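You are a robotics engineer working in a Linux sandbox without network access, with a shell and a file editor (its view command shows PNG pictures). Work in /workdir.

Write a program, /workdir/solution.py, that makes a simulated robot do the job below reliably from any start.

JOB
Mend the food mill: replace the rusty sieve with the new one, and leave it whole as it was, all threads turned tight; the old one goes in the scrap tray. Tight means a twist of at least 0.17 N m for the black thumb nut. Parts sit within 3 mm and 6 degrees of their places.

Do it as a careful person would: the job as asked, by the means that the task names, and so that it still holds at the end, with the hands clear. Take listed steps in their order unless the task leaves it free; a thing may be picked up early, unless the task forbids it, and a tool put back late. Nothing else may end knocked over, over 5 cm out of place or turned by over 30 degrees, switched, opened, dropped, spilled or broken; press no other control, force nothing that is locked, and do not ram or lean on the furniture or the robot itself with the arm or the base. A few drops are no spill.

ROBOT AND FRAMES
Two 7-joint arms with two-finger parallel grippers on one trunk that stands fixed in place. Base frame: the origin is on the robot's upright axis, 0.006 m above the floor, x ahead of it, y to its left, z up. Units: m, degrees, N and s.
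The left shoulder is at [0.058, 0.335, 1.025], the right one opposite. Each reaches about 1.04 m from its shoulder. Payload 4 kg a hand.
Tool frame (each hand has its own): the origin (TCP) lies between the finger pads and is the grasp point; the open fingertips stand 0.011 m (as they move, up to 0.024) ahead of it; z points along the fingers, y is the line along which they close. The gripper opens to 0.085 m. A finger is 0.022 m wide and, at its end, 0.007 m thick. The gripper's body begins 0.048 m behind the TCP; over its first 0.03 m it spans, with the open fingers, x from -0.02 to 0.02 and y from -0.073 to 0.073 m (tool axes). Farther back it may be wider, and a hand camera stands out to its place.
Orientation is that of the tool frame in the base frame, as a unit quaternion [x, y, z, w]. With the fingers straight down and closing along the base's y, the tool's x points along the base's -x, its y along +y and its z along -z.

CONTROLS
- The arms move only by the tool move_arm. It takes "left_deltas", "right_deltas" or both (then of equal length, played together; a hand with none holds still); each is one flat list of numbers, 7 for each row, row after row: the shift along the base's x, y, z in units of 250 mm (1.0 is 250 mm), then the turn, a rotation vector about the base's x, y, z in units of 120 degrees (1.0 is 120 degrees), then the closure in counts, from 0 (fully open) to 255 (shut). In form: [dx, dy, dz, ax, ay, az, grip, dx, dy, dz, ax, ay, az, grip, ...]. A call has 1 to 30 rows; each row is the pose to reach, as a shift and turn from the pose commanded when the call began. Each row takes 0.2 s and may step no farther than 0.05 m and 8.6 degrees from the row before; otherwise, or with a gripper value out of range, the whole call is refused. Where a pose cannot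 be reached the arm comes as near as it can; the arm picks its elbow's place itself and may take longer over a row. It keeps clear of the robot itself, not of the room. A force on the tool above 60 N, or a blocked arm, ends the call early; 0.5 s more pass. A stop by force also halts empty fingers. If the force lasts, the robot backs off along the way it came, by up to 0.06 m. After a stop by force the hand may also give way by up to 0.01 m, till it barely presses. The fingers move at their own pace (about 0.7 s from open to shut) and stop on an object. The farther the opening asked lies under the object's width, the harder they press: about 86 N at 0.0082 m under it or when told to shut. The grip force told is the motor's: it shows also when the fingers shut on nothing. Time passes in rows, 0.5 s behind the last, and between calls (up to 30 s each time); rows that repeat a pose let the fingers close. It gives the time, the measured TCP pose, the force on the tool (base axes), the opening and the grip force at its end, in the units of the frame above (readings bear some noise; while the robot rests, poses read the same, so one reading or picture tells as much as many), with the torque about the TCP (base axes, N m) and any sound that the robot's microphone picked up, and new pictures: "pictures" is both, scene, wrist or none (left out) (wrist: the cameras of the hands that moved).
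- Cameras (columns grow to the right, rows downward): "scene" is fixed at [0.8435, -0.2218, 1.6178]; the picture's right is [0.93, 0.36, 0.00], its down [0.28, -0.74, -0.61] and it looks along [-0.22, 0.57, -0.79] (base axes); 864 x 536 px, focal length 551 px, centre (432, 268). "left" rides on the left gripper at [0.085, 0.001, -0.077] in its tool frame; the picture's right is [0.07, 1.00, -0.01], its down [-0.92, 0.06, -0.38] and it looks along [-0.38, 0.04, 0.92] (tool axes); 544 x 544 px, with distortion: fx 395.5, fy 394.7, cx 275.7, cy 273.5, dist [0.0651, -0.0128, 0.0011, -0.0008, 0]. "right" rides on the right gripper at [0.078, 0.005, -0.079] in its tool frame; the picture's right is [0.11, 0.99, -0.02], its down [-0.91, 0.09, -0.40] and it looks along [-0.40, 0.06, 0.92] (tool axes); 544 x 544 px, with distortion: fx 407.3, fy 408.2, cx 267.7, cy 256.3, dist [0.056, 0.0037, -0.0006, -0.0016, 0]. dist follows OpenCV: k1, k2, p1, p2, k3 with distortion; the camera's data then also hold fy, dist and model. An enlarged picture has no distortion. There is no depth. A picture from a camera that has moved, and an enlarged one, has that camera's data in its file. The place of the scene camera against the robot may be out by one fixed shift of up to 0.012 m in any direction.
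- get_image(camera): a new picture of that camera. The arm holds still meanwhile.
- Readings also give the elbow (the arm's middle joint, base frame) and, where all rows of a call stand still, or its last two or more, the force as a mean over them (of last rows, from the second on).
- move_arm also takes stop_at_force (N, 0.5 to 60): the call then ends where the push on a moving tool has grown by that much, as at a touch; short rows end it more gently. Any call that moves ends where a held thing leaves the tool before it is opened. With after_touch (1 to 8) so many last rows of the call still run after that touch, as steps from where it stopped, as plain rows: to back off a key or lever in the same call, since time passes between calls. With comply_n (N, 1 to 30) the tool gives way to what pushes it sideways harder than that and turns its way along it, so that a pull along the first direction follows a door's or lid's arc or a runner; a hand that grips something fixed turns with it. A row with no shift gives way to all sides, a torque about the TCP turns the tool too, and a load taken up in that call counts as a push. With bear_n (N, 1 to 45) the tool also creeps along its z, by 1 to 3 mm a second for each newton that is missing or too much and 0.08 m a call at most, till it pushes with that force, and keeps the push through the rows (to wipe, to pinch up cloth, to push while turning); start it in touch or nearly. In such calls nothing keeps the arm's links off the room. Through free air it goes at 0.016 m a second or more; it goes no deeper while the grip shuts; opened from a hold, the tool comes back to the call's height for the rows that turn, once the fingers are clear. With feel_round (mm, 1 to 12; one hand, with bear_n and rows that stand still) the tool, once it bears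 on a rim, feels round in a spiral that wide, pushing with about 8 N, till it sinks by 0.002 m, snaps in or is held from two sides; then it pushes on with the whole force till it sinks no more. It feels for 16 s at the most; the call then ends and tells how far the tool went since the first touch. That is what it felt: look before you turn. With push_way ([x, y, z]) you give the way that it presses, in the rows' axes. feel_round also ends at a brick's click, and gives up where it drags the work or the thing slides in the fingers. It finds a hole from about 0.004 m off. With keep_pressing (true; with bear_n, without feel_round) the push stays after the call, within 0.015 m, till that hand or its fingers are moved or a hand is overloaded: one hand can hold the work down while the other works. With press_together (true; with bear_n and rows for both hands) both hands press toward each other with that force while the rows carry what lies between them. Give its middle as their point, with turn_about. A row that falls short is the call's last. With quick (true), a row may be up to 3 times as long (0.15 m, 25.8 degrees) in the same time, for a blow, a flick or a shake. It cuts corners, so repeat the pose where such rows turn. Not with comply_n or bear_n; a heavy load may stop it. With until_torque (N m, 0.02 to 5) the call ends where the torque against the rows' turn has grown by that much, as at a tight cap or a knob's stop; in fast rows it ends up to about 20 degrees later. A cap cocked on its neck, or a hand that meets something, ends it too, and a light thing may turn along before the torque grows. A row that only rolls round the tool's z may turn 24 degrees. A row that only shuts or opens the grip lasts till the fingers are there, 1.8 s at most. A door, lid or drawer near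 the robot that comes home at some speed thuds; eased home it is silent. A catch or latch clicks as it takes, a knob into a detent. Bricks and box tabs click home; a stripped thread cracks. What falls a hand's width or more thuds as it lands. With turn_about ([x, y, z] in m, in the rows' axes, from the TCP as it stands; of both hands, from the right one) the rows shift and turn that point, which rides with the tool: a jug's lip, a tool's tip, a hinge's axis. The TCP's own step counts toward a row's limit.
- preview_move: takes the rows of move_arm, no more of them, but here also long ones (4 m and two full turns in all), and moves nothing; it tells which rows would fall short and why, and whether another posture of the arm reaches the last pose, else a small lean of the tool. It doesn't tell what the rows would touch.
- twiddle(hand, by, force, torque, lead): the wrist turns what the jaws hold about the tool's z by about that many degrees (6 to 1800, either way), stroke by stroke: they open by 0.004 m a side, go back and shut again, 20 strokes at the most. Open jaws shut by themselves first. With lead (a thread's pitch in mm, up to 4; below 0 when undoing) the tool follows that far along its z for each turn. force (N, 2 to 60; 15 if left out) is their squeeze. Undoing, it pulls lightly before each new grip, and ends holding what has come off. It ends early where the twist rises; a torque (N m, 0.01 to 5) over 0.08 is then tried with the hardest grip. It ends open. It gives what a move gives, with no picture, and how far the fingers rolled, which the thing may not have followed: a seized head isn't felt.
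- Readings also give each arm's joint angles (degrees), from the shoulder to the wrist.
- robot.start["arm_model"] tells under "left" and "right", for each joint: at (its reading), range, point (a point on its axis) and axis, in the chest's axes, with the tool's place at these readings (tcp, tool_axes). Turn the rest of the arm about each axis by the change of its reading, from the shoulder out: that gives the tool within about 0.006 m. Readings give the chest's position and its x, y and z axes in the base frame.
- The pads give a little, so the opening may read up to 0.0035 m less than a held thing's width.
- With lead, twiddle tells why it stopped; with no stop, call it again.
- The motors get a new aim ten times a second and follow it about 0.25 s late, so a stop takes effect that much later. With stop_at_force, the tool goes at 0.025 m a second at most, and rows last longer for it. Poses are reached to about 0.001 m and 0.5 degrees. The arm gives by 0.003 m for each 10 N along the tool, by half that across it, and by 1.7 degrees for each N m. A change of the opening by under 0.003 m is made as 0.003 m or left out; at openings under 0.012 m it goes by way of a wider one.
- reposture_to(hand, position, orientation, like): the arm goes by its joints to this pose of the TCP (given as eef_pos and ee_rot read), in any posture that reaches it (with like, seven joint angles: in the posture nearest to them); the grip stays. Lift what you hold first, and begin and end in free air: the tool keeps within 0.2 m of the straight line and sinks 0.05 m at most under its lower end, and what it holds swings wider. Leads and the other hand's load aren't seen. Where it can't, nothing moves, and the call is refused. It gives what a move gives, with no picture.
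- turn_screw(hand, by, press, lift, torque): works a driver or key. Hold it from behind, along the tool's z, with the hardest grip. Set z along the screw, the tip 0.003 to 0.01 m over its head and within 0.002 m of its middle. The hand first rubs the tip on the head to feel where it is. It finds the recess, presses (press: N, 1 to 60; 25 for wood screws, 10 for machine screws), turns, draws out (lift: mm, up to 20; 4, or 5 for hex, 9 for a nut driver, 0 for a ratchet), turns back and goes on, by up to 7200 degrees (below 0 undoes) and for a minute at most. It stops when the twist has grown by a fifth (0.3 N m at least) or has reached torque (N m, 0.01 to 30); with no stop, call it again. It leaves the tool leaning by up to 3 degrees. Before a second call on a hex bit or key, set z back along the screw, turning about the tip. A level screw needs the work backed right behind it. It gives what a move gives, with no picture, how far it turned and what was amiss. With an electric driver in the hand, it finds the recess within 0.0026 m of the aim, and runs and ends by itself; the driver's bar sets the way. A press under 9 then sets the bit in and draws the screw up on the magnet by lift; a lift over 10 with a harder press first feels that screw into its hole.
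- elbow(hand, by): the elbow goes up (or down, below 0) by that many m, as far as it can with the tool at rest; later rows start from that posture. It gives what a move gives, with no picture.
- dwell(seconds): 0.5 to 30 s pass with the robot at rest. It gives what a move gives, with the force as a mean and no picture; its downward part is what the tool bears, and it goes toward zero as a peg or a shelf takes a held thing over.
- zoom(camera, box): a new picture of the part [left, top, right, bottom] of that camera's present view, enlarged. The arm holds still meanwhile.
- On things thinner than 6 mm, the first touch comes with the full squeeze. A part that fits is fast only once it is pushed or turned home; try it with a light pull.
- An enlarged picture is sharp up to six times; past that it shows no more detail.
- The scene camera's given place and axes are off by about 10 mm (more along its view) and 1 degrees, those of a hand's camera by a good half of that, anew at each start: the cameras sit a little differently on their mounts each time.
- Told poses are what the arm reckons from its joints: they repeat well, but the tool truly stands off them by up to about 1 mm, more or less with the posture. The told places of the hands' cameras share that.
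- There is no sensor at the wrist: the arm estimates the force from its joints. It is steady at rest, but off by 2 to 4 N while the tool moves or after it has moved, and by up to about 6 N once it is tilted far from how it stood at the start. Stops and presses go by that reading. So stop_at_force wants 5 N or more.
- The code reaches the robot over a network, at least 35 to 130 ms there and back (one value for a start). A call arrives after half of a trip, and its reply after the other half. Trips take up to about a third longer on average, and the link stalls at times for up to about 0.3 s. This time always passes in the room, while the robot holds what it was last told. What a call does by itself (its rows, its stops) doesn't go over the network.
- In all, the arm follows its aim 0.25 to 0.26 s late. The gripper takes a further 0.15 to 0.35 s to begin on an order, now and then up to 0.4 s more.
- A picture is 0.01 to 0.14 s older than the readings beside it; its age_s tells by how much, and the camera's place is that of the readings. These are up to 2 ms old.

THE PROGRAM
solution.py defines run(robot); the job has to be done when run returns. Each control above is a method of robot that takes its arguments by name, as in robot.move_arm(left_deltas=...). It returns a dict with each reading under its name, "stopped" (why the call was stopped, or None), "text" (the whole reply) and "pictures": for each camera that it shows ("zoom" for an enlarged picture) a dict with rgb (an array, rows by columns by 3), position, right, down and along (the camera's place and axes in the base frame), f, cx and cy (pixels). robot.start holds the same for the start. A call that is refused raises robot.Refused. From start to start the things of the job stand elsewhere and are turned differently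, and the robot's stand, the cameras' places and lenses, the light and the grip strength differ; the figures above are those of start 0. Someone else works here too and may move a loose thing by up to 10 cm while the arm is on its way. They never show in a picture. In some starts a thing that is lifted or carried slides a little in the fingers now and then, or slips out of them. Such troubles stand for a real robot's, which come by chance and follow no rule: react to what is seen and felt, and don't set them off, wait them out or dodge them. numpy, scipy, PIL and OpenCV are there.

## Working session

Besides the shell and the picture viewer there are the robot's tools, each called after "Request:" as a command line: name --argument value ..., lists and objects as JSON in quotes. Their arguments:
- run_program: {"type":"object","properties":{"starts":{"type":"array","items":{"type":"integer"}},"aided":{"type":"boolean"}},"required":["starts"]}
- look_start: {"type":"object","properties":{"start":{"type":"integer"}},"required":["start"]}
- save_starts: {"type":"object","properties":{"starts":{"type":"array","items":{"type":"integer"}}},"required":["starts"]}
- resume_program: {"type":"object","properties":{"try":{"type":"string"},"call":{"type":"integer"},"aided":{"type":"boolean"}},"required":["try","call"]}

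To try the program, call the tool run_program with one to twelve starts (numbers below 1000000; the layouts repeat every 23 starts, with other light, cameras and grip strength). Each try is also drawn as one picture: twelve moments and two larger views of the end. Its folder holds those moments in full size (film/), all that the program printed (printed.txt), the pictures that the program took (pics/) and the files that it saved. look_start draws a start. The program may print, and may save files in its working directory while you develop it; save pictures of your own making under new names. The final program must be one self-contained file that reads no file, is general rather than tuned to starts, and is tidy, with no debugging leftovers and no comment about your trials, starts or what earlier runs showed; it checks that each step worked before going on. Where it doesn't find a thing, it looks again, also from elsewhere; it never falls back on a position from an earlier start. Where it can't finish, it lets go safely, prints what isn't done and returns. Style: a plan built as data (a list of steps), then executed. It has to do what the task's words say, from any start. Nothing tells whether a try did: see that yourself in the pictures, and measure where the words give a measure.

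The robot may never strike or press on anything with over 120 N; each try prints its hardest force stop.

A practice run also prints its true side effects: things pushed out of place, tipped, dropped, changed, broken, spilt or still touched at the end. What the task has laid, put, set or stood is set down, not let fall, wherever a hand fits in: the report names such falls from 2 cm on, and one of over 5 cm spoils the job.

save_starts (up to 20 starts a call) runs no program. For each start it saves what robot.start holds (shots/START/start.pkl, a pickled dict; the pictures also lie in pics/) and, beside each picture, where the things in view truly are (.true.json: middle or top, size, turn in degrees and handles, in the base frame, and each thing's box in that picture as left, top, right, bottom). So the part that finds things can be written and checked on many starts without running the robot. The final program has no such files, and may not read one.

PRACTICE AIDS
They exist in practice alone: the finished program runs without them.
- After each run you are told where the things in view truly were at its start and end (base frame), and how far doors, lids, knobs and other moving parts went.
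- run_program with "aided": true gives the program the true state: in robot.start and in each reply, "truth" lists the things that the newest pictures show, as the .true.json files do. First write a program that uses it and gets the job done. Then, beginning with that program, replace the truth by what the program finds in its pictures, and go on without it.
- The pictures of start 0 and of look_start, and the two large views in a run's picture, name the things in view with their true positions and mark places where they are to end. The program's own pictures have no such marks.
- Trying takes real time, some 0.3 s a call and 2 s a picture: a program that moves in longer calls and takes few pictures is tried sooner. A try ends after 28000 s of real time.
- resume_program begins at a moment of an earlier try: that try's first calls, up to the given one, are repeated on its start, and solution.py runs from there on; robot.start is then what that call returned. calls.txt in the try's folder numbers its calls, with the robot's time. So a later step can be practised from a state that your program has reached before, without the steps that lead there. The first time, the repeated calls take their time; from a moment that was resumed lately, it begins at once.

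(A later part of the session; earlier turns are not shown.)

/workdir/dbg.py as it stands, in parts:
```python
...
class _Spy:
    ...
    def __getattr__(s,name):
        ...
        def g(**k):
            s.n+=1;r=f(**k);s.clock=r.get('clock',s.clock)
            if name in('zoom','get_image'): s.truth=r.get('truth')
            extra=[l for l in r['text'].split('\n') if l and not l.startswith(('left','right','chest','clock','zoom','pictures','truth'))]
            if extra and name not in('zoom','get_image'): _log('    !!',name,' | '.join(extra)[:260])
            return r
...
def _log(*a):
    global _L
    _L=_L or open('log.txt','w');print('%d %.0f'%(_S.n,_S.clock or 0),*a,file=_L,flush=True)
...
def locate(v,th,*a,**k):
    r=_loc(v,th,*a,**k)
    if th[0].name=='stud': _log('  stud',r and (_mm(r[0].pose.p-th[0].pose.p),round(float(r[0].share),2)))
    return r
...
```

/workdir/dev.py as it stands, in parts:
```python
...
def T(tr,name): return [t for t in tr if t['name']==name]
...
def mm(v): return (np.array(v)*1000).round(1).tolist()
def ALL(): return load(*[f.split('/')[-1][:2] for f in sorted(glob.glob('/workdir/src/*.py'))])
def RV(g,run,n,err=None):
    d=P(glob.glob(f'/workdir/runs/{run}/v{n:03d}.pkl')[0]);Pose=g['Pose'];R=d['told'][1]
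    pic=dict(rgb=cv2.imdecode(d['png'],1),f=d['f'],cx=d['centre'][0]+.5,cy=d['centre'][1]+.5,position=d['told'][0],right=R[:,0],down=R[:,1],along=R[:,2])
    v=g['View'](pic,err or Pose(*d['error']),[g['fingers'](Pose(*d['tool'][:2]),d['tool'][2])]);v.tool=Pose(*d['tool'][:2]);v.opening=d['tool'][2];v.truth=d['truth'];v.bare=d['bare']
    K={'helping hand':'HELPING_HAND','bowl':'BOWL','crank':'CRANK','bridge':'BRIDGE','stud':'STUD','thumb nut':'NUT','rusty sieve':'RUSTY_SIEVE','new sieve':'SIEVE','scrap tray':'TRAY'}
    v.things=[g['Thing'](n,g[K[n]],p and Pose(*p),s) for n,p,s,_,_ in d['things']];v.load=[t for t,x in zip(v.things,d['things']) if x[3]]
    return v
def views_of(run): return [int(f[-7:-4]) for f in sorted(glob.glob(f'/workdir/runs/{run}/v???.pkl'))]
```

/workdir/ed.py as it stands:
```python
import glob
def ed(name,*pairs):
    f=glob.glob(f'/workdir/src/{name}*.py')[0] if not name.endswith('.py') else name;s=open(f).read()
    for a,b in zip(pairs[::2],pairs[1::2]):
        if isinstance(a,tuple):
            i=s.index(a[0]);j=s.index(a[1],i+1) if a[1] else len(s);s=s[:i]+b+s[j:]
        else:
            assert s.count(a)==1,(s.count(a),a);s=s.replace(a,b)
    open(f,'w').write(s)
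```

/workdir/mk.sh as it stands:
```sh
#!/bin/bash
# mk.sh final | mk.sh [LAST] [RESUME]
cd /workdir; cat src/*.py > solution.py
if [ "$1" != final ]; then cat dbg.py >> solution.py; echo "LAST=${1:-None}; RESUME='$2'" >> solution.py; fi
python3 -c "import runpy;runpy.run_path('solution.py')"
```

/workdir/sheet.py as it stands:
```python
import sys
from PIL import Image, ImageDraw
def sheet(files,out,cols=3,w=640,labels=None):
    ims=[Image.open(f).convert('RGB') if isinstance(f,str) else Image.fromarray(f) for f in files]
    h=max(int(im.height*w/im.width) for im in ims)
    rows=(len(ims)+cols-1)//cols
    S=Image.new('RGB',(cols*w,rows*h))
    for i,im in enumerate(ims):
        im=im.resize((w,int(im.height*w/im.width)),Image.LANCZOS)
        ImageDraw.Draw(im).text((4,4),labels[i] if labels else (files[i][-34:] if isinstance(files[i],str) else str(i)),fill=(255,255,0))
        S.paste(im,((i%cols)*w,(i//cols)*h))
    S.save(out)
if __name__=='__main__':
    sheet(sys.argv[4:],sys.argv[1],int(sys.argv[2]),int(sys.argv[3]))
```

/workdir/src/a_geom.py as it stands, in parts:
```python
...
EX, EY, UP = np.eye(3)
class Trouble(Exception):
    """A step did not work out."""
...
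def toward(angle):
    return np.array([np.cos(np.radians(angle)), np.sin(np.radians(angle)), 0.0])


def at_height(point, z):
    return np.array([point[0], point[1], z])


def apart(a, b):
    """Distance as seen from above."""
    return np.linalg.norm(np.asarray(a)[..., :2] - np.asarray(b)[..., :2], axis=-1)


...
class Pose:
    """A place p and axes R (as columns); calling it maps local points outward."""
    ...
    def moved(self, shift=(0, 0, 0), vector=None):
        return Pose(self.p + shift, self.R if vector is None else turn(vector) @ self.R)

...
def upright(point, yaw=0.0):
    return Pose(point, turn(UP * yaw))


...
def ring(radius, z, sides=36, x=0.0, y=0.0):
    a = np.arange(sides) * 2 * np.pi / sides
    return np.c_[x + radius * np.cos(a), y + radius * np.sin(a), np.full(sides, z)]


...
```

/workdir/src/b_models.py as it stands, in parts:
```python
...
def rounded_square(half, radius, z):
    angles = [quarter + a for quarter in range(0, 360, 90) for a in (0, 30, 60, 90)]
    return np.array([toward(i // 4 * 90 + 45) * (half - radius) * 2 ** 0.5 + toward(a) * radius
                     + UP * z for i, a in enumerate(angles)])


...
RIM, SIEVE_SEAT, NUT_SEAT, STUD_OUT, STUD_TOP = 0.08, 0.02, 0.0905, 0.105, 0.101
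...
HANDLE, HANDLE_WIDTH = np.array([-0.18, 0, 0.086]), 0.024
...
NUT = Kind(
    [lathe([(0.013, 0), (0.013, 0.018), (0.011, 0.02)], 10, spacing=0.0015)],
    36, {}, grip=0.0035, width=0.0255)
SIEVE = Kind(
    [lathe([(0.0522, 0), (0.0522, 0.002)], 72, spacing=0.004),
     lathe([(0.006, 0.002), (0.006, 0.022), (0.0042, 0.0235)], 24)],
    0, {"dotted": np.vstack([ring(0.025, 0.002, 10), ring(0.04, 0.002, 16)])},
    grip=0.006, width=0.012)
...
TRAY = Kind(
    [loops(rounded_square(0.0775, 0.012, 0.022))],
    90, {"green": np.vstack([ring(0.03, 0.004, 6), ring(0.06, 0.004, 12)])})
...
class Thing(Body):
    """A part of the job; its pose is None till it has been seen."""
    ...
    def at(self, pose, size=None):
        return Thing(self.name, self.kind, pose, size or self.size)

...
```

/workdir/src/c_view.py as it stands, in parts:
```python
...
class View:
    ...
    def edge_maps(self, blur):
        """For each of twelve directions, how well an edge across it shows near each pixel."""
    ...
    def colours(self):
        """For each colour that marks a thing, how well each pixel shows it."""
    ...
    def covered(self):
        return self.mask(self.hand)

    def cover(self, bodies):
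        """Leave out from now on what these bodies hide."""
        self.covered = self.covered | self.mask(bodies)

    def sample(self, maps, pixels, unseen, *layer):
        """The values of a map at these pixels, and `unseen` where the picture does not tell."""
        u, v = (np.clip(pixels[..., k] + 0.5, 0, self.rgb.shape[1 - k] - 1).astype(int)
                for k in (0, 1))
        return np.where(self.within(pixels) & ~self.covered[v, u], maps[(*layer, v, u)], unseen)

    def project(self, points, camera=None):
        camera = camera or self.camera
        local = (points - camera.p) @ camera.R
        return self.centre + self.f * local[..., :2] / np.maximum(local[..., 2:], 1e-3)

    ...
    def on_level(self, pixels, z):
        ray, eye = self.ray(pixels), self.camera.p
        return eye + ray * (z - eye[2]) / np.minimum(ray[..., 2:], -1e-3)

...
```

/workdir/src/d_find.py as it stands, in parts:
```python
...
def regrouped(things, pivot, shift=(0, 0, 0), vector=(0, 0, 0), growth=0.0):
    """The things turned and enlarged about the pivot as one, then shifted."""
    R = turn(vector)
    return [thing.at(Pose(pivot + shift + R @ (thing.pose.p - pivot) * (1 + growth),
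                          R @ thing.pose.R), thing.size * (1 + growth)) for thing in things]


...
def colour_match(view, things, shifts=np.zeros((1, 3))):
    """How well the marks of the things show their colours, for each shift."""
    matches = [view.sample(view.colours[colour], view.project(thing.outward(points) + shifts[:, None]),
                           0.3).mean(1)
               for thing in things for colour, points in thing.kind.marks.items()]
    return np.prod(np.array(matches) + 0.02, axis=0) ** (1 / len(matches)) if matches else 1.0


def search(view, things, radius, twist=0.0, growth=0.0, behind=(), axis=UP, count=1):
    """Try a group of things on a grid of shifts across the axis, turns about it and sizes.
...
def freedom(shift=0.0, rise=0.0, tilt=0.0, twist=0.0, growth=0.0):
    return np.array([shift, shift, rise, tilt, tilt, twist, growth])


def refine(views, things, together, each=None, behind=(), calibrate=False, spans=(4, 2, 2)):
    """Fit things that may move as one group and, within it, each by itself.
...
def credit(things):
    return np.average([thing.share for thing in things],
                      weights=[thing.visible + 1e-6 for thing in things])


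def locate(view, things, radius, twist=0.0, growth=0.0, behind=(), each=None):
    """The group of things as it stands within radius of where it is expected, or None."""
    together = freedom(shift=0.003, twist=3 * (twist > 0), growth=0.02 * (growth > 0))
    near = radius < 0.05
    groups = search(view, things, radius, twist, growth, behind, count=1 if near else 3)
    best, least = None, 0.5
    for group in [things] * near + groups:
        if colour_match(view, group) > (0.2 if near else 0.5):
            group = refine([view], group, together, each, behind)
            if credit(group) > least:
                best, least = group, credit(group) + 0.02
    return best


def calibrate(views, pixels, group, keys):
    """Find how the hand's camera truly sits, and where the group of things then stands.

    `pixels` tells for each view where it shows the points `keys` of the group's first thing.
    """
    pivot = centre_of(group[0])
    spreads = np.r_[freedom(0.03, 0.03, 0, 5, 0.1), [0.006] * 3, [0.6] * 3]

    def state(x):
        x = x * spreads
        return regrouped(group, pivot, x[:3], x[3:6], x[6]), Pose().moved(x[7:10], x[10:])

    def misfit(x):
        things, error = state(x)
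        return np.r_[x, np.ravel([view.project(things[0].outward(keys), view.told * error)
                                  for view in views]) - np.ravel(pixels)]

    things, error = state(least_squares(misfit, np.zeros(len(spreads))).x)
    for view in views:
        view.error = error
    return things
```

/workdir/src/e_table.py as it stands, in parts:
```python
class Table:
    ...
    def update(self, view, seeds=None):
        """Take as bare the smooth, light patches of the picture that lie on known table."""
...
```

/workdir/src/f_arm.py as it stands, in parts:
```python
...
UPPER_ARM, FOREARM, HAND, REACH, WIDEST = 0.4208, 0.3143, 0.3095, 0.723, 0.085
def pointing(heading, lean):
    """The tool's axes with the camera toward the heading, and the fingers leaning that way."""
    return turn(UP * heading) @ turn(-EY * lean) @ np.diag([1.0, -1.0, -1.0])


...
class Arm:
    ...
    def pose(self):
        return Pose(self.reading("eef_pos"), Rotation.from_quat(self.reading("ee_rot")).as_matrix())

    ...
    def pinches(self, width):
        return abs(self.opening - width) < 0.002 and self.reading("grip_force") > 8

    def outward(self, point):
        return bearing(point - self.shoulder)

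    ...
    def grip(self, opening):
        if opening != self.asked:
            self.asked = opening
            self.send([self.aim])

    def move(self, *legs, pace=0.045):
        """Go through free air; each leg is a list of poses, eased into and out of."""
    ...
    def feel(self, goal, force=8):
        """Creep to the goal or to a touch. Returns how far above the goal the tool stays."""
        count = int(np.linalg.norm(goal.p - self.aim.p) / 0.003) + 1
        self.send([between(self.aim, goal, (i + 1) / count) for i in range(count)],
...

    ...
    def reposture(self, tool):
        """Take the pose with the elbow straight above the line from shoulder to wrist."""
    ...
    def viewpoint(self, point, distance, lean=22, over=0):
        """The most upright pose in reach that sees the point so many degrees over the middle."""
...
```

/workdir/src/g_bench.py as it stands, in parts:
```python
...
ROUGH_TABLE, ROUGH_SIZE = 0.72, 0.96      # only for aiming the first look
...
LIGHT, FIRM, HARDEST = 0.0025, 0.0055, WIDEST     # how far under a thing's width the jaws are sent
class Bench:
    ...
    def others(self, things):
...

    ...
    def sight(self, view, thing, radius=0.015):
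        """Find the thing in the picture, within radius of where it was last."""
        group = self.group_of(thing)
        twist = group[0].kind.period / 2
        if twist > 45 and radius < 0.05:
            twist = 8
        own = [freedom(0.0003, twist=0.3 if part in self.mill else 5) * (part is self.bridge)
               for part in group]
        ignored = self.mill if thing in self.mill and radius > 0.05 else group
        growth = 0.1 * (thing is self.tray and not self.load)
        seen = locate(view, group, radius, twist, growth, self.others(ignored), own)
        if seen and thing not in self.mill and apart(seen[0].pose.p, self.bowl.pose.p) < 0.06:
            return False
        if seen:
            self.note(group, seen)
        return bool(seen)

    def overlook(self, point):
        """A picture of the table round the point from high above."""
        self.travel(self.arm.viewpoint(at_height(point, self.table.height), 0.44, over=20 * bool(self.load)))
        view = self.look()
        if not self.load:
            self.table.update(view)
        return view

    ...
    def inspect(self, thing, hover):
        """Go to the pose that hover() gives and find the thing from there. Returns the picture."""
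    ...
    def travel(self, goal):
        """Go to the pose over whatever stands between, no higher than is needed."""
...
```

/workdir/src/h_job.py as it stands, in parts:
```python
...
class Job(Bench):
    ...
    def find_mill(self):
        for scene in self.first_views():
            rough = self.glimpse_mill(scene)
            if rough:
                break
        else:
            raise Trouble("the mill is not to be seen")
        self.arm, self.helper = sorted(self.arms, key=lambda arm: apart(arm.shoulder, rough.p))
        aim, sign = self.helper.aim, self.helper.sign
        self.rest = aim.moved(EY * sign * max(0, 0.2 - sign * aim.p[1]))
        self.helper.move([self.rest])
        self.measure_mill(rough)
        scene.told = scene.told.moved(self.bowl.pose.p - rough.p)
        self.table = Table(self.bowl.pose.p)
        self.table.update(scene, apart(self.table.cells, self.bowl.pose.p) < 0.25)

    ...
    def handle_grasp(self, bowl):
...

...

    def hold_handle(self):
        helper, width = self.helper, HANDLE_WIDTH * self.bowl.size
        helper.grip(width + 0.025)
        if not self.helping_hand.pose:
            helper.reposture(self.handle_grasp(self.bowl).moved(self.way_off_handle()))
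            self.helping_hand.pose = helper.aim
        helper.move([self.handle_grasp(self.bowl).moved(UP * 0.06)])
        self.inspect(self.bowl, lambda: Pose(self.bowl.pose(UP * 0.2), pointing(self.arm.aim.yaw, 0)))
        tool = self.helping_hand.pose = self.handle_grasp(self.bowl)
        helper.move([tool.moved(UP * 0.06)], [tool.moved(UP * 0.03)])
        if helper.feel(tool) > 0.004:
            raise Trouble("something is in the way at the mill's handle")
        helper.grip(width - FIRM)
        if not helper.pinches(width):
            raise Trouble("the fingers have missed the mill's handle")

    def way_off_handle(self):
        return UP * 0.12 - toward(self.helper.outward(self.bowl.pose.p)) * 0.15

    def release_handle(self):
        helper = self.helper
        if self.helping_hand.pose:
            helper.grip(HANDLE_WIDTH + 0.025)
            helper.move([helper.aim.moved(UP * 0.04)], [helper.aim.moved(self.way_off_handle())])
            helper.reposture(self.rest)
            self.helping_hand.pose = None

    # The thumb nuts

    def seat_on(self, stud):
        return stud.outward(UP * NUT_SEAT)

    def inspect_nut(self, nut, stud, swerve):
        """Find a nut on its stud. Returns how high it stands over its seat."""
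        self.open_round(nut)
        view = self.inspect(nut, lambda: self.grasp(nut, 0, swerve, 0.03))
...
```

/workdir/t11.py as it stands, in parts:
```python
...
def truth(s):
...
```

View /workdir/v/a.jpg

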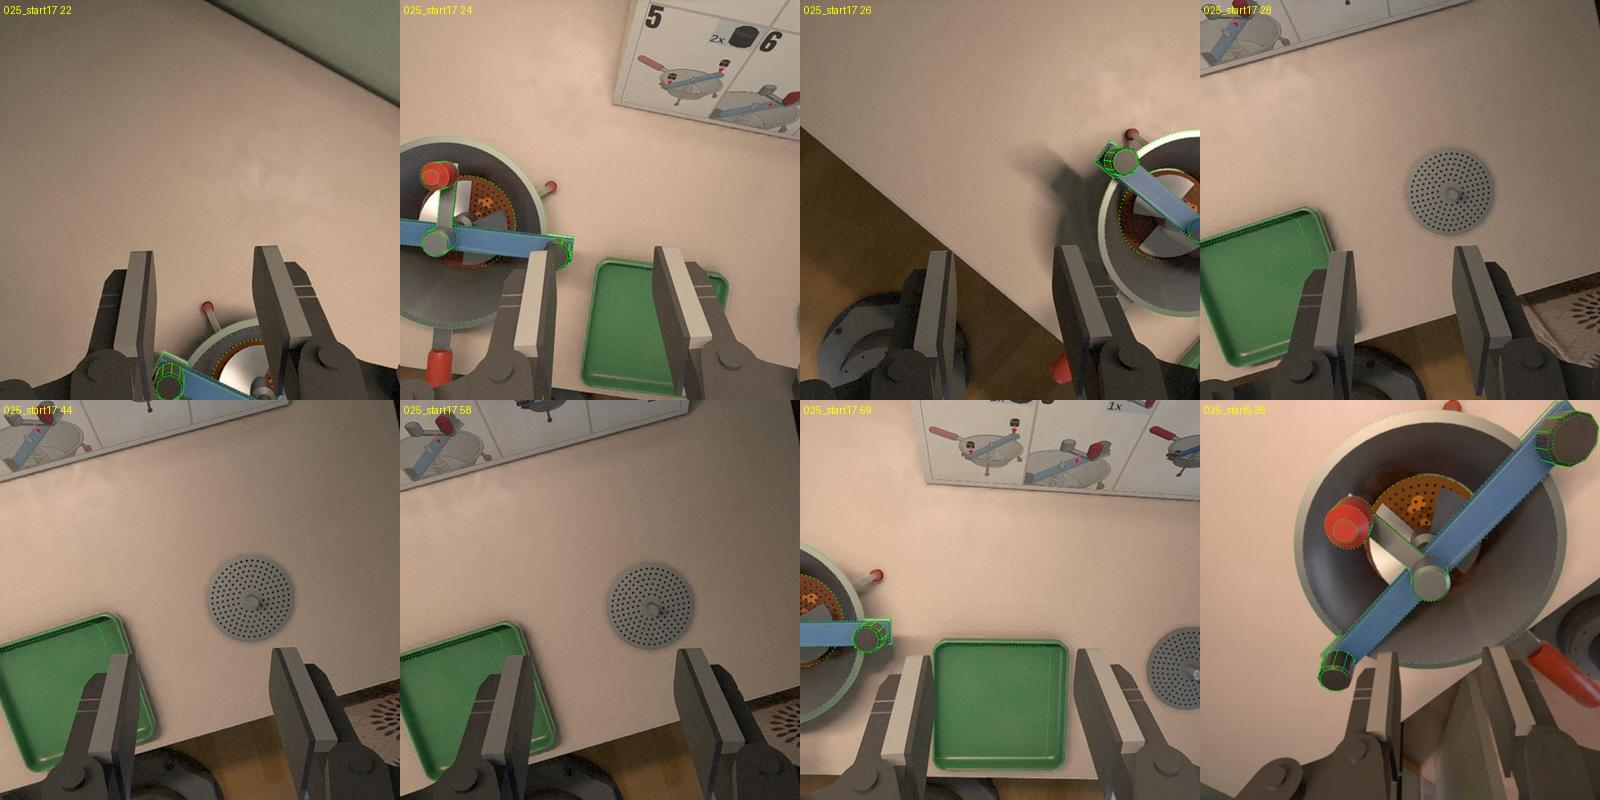

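```bash
cd /workdir && cat > t17.py <<'E'
from dev import *
G=ALL();globals().update(G)
for n in (28,44,58):
    v=RV(G,'025_start17',n);c=np.array(T(v.truth,'new sieve')[0]['centre']);c[2]=0.7164
    th=Thing('new sieve',SIEVE,upright(c),0.991);r=refine([v],[th],freedom(0.003));print(n,'colour',colour_match(v,[th]),credit(r),v.grain)
    p=v.on_level((272,272),0.7164)
    for g in search(v,[th.at(upright(p))],0.3,0,0,count=3): print('  ',mm(g[0].pose.p-c),colour_match(v,g),credit(refine([v],g,freedom(0.003))))
E
python3 t17.py; cat t9.py | head -30; cat t10.py | head -30
```

```text
28 colour [0.85163647] 0.7613636363636362 0.010707629844546318
   [-17.3, 11.5, 0.0] [0.73187786] 0.13690476190476192
   [-6.5, 1.6, 0.0] [0.861435] 0.2342857142857143
   [-12.1, 6.3, 0.0] [0.7921148] 0.1111111111111111
44 colour [0.8633131] 0.8135593220338984 0.010530343279242516
   [-0.2, 0.3, 0.0] [0.8897323] 0.807909604519774
   [-0.5, -8.9, 0.0] [0.73955363] 0.22598870056497175
   [-9.7, 2.7, 0.0] [0.7704934] 0.15428571428571428
58 colour [0.8226543] 0.7796610169491525 0.011059986427426338
   [-12.4, 6.6, 0.0] [0.7680116] 0.11627906976744186
   [-8.6, -0.8, 0.0] [0.7389639] 0.2457142857142857
   [-11.8, 6.4, 0.0] [0.80763173] 0.13372093023255813
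from dev import *
G=ALL();globals().update(G)
for s in (22,16):
    run=f'016_start{s}';e=Pose(*P(f'runs/{run}/cal.pkl'));ns=views_of(run)
    views=[RV(G,run,n,e) for n in ns[:4]]+[HV(G,f'runs/015_start{s}/{n}.pkl',e) for n in('v0','m0','m1','m2','m3')]+[RV(G,run,{22:27,16:24}[s],e)]
    th=views[-1].things;b=T(views[0].truth,'blue mill bridge')[0];k=b['size'][1]/.2385
    M=upright(at_height(b['centre'],T(views[0].truth,'food mill bowl')[0]['foot_top_z'][0]),th[0].pose.yaw)
    g0=[t.at(M,k) for t in th[:3]];print(s,k,views[0].f,views[0].centre)
    for v in views:
        g=refine([v],g0,freedom(.005,.005,0,2),behind=th[5:7],spans=(8,4,2,2));g2=refine([v],g,freedom(.005,.005,2,2),behind=th[5:7])
        print('    ',mm(g[0].pose.p-M.p),round(g[0].pose.yaw-M.yaw,2),'cam',mm(v.camera.p-M.p),round(credit(g),2),np.degrees(g2[0].pose.axis[:2]).round(2))
from dev import *
G=ALL();globals().update(G)
vs=[RV(G,'018_start22',n) for n in (121,141,147,134)]
b=vs[2].things[0]
def build(x):
    w,e,z,sw,sz,sl=np.array([.013,.118,.08,.01,.08,0])+x
    sh=[loops(*[np.array([(-w,s*.095,z),(-w,s*e,z),(w,s*e,z),(w,s*.095,z)]) for s in (1,-1)],spacing=.0032)]
    return [Body(sh,b.pose,b.size)]
ims=[]
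for v in vs[:3]+[RV(G,'018_start22',n,vs[0].error) for n in (4,8,10)]:
  for c in ((0,.105),(-.115,0)):
    g=np.dstack([*np.meshgrid(np.arange(-.025,.025,.000125)+c[0],np.arange(-.025,.025,.000125)+c[1]),np.full((400,400),.08)])
    bb=b if v in vs else RV(G,'018_start22',12).things[0]
    im=cv2.remap(v.rgb,v.project(bb.outward(g)).astype(np.float32),None,cv2.INTER_CUBIC)
    im[::40,::4]=(0,255,0);im[::4,::40]=(0,255,0)
    if im.mean()>20: ims.append(im)
sheet(ims,'v/a.jpg',5,380,['']*len(ims))
```

```bash
cd /workdir && cat > t18.py <<'E'
# wide and near search for loose things on all saved views
from dev import *
import time
G=ALL();globals().update(G);rng=np.random.default_rng(0)
name=sys.argv[1];tn={'new':'new sieve','tray':'scrap','nut':'black thumb nut'}[name];kind={'new':SIEVE,'tray':TRAY,'nut':NUT}[name]
tot=[0,0,0,0,0];t0=time.time()
for run in [r.split('/')[1] for p in sys.argv[2:] for r in sorted(glob.glob('runs/'+p+'*'))]:
    for n in views_of(run)[4:]:
        if n>190: break
        try: v=RV(G,run,n)
        except Exception as e: continue
        b=v.things[0]
        if not v.truth or not b.pose: continue
        z=b.pose.p[2];ts=[t for t in T(v.truth,tn) if t.get('foot_top_z',[z])[0]<z+0.003]
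        cs=[at_height(t.get('centre',t.get('top')),z) for t in ts];p=v.on_level((272,272),z)
        th=Thing(name,kind,upright(p),0.96 if name=='tray' else b.size);v.cover(v.load)
        args=(kind.period/2,0.1*(name=='tray'))
        r=locate(v,[th],0.3 if name!='nut' else 0.16,*args)
        err=r and min([apart(r[0].pose.p,c) for c in cs],default=9);tol=0.003 if name!='tray' else 0.008
        if r and err>tol and not(name=='new' and apart(r[0].pose.p,b.pose.p)<0.06): tot[3]+=1;print(run,n,'FALSE',round(err,3),round(credit(r),2),round(float(np.ravel(colour_match(v,r))[0]),2),r[0].visible,round(r[0].size,2))
        tot[4]+=1
        for c in cs[:1]:
            px=v.project(c+ring(0.012 if name=='nut' else 0.05,0))
            if (v.sample(np.ones(v.covered.shape),px,0)).mean()<0.7 or name=='nut' and apart(c,p)>0.15: continue
            tot[0]+=1
            if not r: tot[1]+=1;print(run,n,'miss wide')
            r=locate(v,[th.at(upright(c+0.01*toward(rng.uniform(0,360))))],0.015,*args)
            if not r or apart(r[0].pose.p,c)>tol: tot[2]+=1;print(run,n,'miss near',r and apart(r[0].pose.p,c))
print('visible, miss wide, miss near, false, views',tot,time.time()-t0)
E
python3 -c "
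from t11 import *
print([T(truth(s),'scrap')[0]['size'][0] for s in range(23)])"
(python3 t18.py new 019 022 025 > v/o1.txt &  python3 t18.py tray 019 022 025 > v/o2.txt; wait); cat v/o1.txt v/o2.txt
```

```text
[0.147, 0.134, 0.147, 0.144, 0.14, 0.135, 0.143, 0.145, 0.147, 0.133, 0.141, 0.15, 0.137, 0.15, 0.156, 0.146, 0.139, 0.149, 0.14, 0.154, 0.141, 0.136, 0.154]
Still running in the background as job /tmp/bash_jobs.1000/036aafd5ce81 (pid 4802).
```

```bash
cd /workdir && python3 - <<'E'
from ed import ed
ed('h_',('        aim, sign = self.helper.aim','        self.measure_mill'),'''        heading = self.helper.outward(rough.p)
        self.rest = Pose(self.helper.shoulder + 0.33 * toward(heading), pointing(heading, 0))
        self.helper.reposture(self.rest)
''',
('    def hold_handle','    # The thumb nuts'),'''    def hold_handle(self):
        helper, width = self.helper, HANDLE_WIDTH * self.bowl.size
        self.inspect(self.bowl, lambda: self.arm.viewpoint(self.bowl.pose(UP * RIM), 0.28))
        tool = self.helping_hand.pose = self.handle_grasp(self.bowl)
        helper.grip(width + 0.025)
        helper.move([tool.moved(UP * 0.06)], [tool.moved(UP * 0.035)])
        if helper.feel(tool) > 0.004:
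            raise Trouble("something is in the way at the mill's handle")
        helper.grip(width - FIRM)
        if not helper.pinches(width):
            raise Trouble("the fingers have missed the mill's handle")

    def release_handle(self):
        helper = self.helper
        if self.helping_hand.pose:
            helper.grip(HANDLE_WIDTH + 0.025)
            helper.move([helper.aim.moved(UP * 0.06)], [self.rest])
            self.helping_hand.pose = None

''')
E
sleep 240; cat v/o1.txt v/o2.txt
```

```text
022_start18 150 miss wide
022_start18 154 miss wide
025_start17 28 miss wide
025_start17 58 miss wide
025_start17 58 miss near None
visible, miss wide, miss near, false, views [25, 4, 1, 0, 235] 256.32120275497437
019_start0 12 FALSE 0.015 0.86 0.83 85.0 0.91
019_start17 18 FALSE 0.012 0.86 0.79 111.0 0.9
022_start18 14 FALSE 0.024 0.76 0.9 93.0 0.71
025_start17 20 FALSE 0.01 0.9 0.75 70.0 1.02
025_start17 24 FALSE 0.011 0.89 0.75 88.0 0.89
025_start17 30 FALSE 0.828 0.54 0.83 71.0 0.95
025_start17 46 FALSE 0.842 0.55 0.75 67.0 1.06
025_start17 60 FALSE 0.81 0.61 0.63 71.0 1.07
025_start17 64 FALSE 0.025 0.8 0.63 30.0 0.83
visible, miss wide, miss near, false, views [22, 0, 0, 9, 235] 702.5401349067688
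```

```bash
cd /workdir && python3 - <<'E'
from ed import ed
ed('c_','''        return {name: np.clip((value - low) / (high - low), 0, 1)
                for name, (value, low, high) in ramps.items()}
''','''        maps = {name: np.clip((value - low) / (high - low), 0, 1)
                for name, (value, low, high) in ramps.items()}
        return {**maps, "bare": (1 - maps["dotted"]) * (1 - maps["green"])}
''')
ed('b_','''    0, {"dotted": np.vstack([ring(0.025, 0.002, 10), ring(0.04, 0.002, 16)])},
''','''    0, {"dotted": np.vstack([ring(0.025, 0.002, 8), ring(0.042, 0.002, 18)]),
        "bare": ring(0.06, 0, 18)},
''','''ring(0.06, 0.004, 12)])})''','''ring(0.06, 0.004, 12)]),
         "bare": rounded_square(0.1, 0.05, 0.022)})''')
ed('d_','''    step = max(1.5 * pixel, min(radius / 5, extent / 5, 0.009))
''','''    step = max(1.5 * pixel, min(radius / 5, extent / 5, 0.009) / (1 if twist else 2.5))
''')
E
sed -i 's/        r=locate(v,\[th\],0.3 if/        if os.environ.get("FAST") and not any(v.within(v.project(c)) for c in cs) and (run,n) not in [("025_start17",k) for k in (30,46,60)]: continue\n&/; s/^import time/import time,os/' t18.py
export OMP_NUM_THREADS=1 OPENBLAS_NUM_THREADS=1 FAST=1; (python3 t18.py new 017 019 022 025 > v/o1.txt &  python3 t18.py tray 019 022 025 > v/o2.txt; wait); cat v/o1.txt v/o2.txt
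```

```text
019_start0 148 miss wide
022_start18 150 miss wide
022_start18 154 miss wide
025_start17 28 miss wide
025_start17 44 miss wide
visible, miss wide, miss near, false, views [27, 5, 0, 0, 55] 46.4334716796875
019_start0 12 FALSE 0.015 0.92 0.77 86.0 0.92
019_start17 18 FALSE 0.012 0.86 0.7 111.0 0.89
025_start17 20 FALSE 0.027 0.73 0.57 86.0 0.85
025_start17 24 FALSE 0.011 0.89 0.67 88.0 0.89
025_start17 28 FALSE 0.009 0.8 0.73 76.0 0.92
025_start17 30 FALSE 0.803 0.51 0.66 78.0 1.14
025_start17 34 FALSE 0.009 0.97 0.71 76.0 0.94
025_start17 46 FALSE 0.815 0.53 0.65 83.0 1.17
025_start17 60 FALSE 0.809 0.58 0.63 72.0 1.05
visible, miss wide, miss near, false, views [22, 0, 0, 9, 47] 145.05990600585938
```

```bash
cd /workdir && cat > t17.py <<'E'
from dev import *
G=ALL();globals().update(G);ims=[]
for run,n in (('019_start0',148),('022_start18',150),('022_start18',154),('025_start17',28),('025_start17',44)):
    v=RV(G,run,n);c=np.array(T(v.truth,'new sieve')[0]['centre']);b=v.things[0];c[2]=b.pose.p[2]
    th=Thing('new sieve',SIEVE,upright(c),b.size);r=refine([v],[th],freedom(0.003));print(n,'colour',colour_match(v,[th]),credit(r),v.grain)
    p=v.on_level((272,272),c[2])
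    for g in search(v,[th.at(upright(p))],0.3,0,0,count=3): print('  ',mm(g[0].pose.p-c),colour_match(v,g),credit(refine([v],g,freedom(0.003))))
    ims+=[v.rgb,(np.dstack([v.colours['dotted'],v.colours['bare'],v.edge_maps(1).max(0)])*255).astype(np.uint8)]
sheet(ims[:4]+ims[6:8]+[RV(G,'025_start17',60).rgb,RV(G,'019_start0',12).rgb],'v/a.jpg',4,400,['']*8)
E
python3 t17.py
```

```text
148 colour [0.5777566] 0.8396946564885496 0.004479678347706795
   [-0.4, 0.9, 0.0] [0.45157835] 0.8396946564885496
   [8.7, -23.5, 0.0] [0.5785604] 0.08633093525179857
   [18.4, 16.4, 0.0] [0.55591315] 0.09285714285714286
150 colour [0.57153153] 0.8562874251497006 0.007691305596381426
   [-1.7, 0.3, 0.0] [0.47395295] 0.8562874251497006
   [-17.1, -9.9, 0.0] [0.6346416] 0.09271523178807947
   [-21.3, 6.8, 0.0] [0.5677314] 0.07692307692307693
154 colour [0.53054786] 0.916030534351145 0.007692411541938782
   [-2.6, 1.7, 0.0] [0.516518] 0.3893129770992366
   [-0.3, -12.4, 0.0] [0.52410823] 0.1044776119402985
   [13.9, 16.4, 0.0] [0.52149796] 0.0661764705882353
28 colour [0.8273416] 0.7613636363636362 0.010707629844546318
   [-9.5, 2.7, 0.0] [0.8584049] 0.15028901734104047
   [-3.6, -11.5, 0.0] [0.7844149] 0.14204545454545456
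   [8.3, 15.8, 0.0] [0.67129445] 0.09714285714285714
44 colour [0.8254555] 0.807909604519774 0.010530343279242516
   [-10.4, -6.5, 0.0] [0.7767038] 0.11931818181818184
   [-6.8, 20.9, 0.0] [0.6844818] 0.12
   [8.6, 16.2, 0.0] [0.7146748] 0.12994350282485875
```

View /workdir/v/a.jpg

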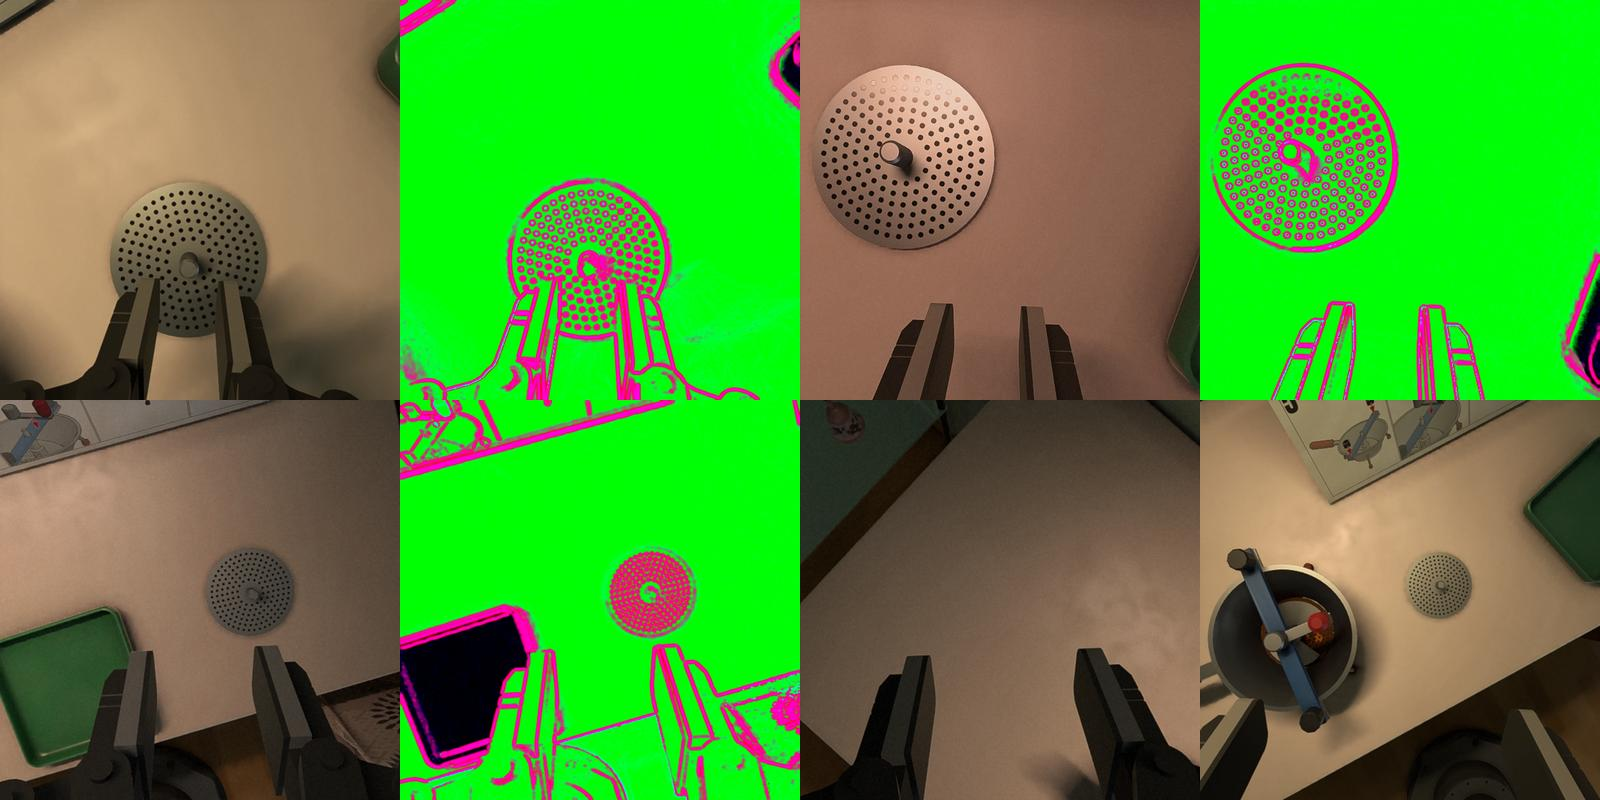

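```bash
cd /workdir && python3 - <<'E'
from ed import ed
ed('b_','ring(0.042, 0.002, 18)','ring(0.045, 0.002, 18)')
ed('d_',('    best, least = None, 0.5','def calibrate'),'''    beside = [regrouped(groups[0], np.zeros(3), shift)
              for shift in np.vstack([ring(0.005, 0, 6), ring(0.01, 0, 12)])]
    best, least = None, 0.5 if near else 0.62
    for starts in ([things] * near + groups, beside * (radius > 0.01)):
        for group in starts:
            if colour_match(view, group) > (0.2 if near else 0.42):
                group = refine([view], group, together, each, behind)
                if credit(group) > least:
                    best, least = group, credit(group) + 0.02
        if best:
            break
    return best


''')
ed('g_','''        seen = locate(view, group, radius, twist, growth, self.others(ignored), own)
''','''        guess = [thing.at(thing.pose, ROUGH_SIZE)] if growth else group
        seen = locate(view, guess, radius, twist, growth, self.others(ignored), own)
''','''        self.travel(self.arm.viewpoint(at_height(''','''        if not self.load:
            self.arm.grip(WIDEST)
        self.travel(self.arm.viewpoint(at_height(''')
ed('dbg.py',"            s.n+=1;r=f(**k);","            try: r=f(**k)\n            except s.Refused as e: _log('REFUSED',name,e);raise\n            s.n+=1;")
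E
export OMP_NUM_THREADS=1 OPENBLAS_NUM_THREADS=1 FAST=1; python3 t18.py new 017 019 022 025; ./mk.sh 4
```

```text
visible, miss wide, miss near, false, views [27, 0, 0, 0, 55] 48.58681607246399
```

Request:
run_program --starts '[5,17]' --aided true

```text
start 5: the program ran to its end; ended at 100 s after 35 calls; force stops 0; side effects: fm bowl is still touched; picture: runs/026_start5/film.png
truly, at the start (base frame, m): food mill bowl middle [0.564, 0.65, 0.768], turned -60.0 degrees; new sieve middle [0.854, 0.436, 0.732], turned -70.0 degrees; mill paddle middle [0.591, 0.603, 0.781], turned -60.0 degrees; blue mill bridge middle [0.591, 0.603, 0.8], turned -60.0 degrees; black thumb nut middle [0.506, 0.555, 0.815], turned 169.0 degrees; black thumb nut middle [0.676, 0.652, 0.815], turned -113.0 degrees; mill crank middle [0.605, 0.579, 0.826], turned -60.0 degrees; rusty sieve middle [0.591, 0.603, 0.751], turned -60.0 degrees; scrap top [0.905, 0.285, 0.725], turned -40.0 degrees; tablecloth clip middle [0.703, -0.053, 0.743], turned 42.0 degrees
truly, at the end (base frame, m): food mill bowl middle [0.553, 0.566, 0.768], turned 45.0 degrees; new sieve middle [0.854, 0.436, 0.732], turned -70.0 degrees; mill paddle middle [0.591, 0.604, 0.781], turned 45.0 degrees; blue mill bridge middle [0.591, 0.603, 0.8], turned 46.0 degrees; black thumb nut middle [0.66, 0.535, 0.815], turned -86.0 degrees; black thumb nut middle [0.521, 0.673, 0.815], turned -8.0 degrees; mill crank middle [0.611, 0.624, 0.826], turned 45.0 degrees; rusty sieve middle [0.591, 0.604, 0.751], turned 45.0 degrees; scrap top [0.905, 0.285, 0.725], turned -40.0 degrees

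start 17: the program ran to its end; ended at 97 s after 35 calls; force stops 0; side effects: fm bowl is still touched; picture: runs/026_start17/film.png
truly, at the start (base frame, m): food mill bowl middle [0.702, -0.395, 0.766], turned -126.0 degrees; new sieve middle [0.359, -0.778, 0.729], turned -70.0 degrees; mill paddle middle [0.669, -0.442, 0.781], turned -126.0 degrees; blue mill bridge middle [0.669, -0.442, 0.801], turned -126.0 degrees; black thumb nut middle [0.584, -0.38, 0.817], turned -126.0 degrees; black thumb nut middle [0.753, -0.503, 0.817], turned -31.0 degrees; mill crank middle [0.651, -0.466, 0.829], turned -126.0 degrees; rusty sieve middle [0.669, -0.442, 0.749], turned -126.0 degrees; scrap top [0.459, -0.569, 0.721], turned -125.0 degrees; scrap tray middle [0.459, -0.569, 0.728], turned -125.0 degrees
truly, at the end (base frame, m): food mill bowl middle [0.622, -0.409, 0.766], turned -34.0 degrees; new sieve middle [0.359, -0.778, 0.729], turned -70.0 degrees; mill paddle middle [0.669, -0.442, 0.781], turned -35.0 degrees; blue mill bridge middle [0.669, -0.441, 0.801], turned -34.0 degrees; black thumb nut middle [0.61, -0.527, 0.817], turned -34.0 degrees; black thumb nut middle [0.728, -0.355, 0.817], turned 61.0 degrees; mill crank middle [0.694, -0.459, 0.829], turned -35.0 degrees; rusty sieve middle [0.669, -0.442, 0.749], turned -35.0 degrees; scrap top [0.459, -0.569, 0.721], turned -125.0 degrees; scrap tray middle [0.459, -0.569, 0.728], turned -125.0 degrees
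```

```bash
cd /workdir && grep -h " r p(\|REFU\|!!\|END" runs/026_start5/log.txt | cut -c1-190;  grep -h " l p(\|REFU\|!!\|END" runs/026_start17/log.txt | cut -c1-190; ls runs/026_start5/film; python3 -c "
from dev import *
ims=[cv2.imread(f)[...,::-1] for s in (5,17) for f in sorted(glob.glob(f'runs/026_start{s}/film/*'))[-5::4]]
ims=[(255*(i/255.)**0.7).astype(np.uint8) for i in ims]
sheet(ims,'v/a.jpg',2,700,['']*4)"
```

```text
2 9     repo (-0.5 -0.1 0.2) r p(233.2 -49.5 1025.2) e(0.0 0.0 0.0) r0.0 F[0, 2, 0] Tz-0.04 w85.2 g0 j[60, 5, 2, 106, 0, 69, 1]
32 91     grip 1 r p(233.3 -49.5 1025.1) e(0.1 0.0 -0.1) r0.0 F[-1, 2, 1] Tz-0.04 w47.2 g0 j[60, 5, 2, 106, 0, 69, 1]
33 95     move 17 r p(472.6 485.9 836.6) e(0.5 0.8 0.3) r0.2 F[-2, 1, 2] Tz-0.27 w47.2 g0 j[92, 84, 59, 58, -10, -4, -55]
34 98     feel 12 r p(472.8 484.8 800.4) e(0.7 -0.3 -0.9) r0.3 F[0, 1, 3] Tz-0.15 w47.2 g0 j[93, 88, 61, 56, -14, -4, -56]
35 100     grip 1 r p(472.7 484.8 801.5) e(0.6 -0.3 0.2) r0.3 F[0, 1, 5] Tz-0.09 w22.4 g19 j[93, 88, 61, 56, -13, -4, -56]
35 100 END real 89
2 9     repo (0.4 -0.1 -0.4) l p(269.8 74.8 1024.6) e(0.0 0.0 0.0) r0.0 F[2, 0, 0] Tz0.13 w85.3 g0 j[53, 5, 3, 106, 0, 69, 1]
32 88     grip 1 l p(269.6 74.9 1024.7) e(-0.2 0.1 0.1) r0.0 F[1, 0, 1] Tz0.12 w49.3 g0 j[53, 5, 3, 106, 0, 69, 1]
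33 92     move 15 l p(520.3 -340.8 837.8) e(-1.3 -0.2 0.6) r0.2 F[3, 3, 0] Tz-0.14 w49.3 g0 j[97, 81, 62, 84, -6, -15, -64]
34 95     feel 12 l p(521.2 -340.9 803.3) e(-0.4 -0.3 1.1) r0.3 F[2, 3, -1] Tz0.05 w49.3 g0 j[97, 85, 63, 82, -10, -15, -64]
35 97     grip 1 l p(521.1 -340.7 803.2) e(-0.5 -0.1 1.0) r0.3 F[2, 3, 0] Tz0.31 w23.6 g56 j[97, 85, 63, 82, -10, -15, -64]
35 97 END real 87
00_0s.png
01_0s.png
02_16s.png
03_22s.png
04_38s.png
05_44s.png
06_56s.png
07_64s.png
08_76s.png
09_82s.png
10_95s.png
11_100s.png
```

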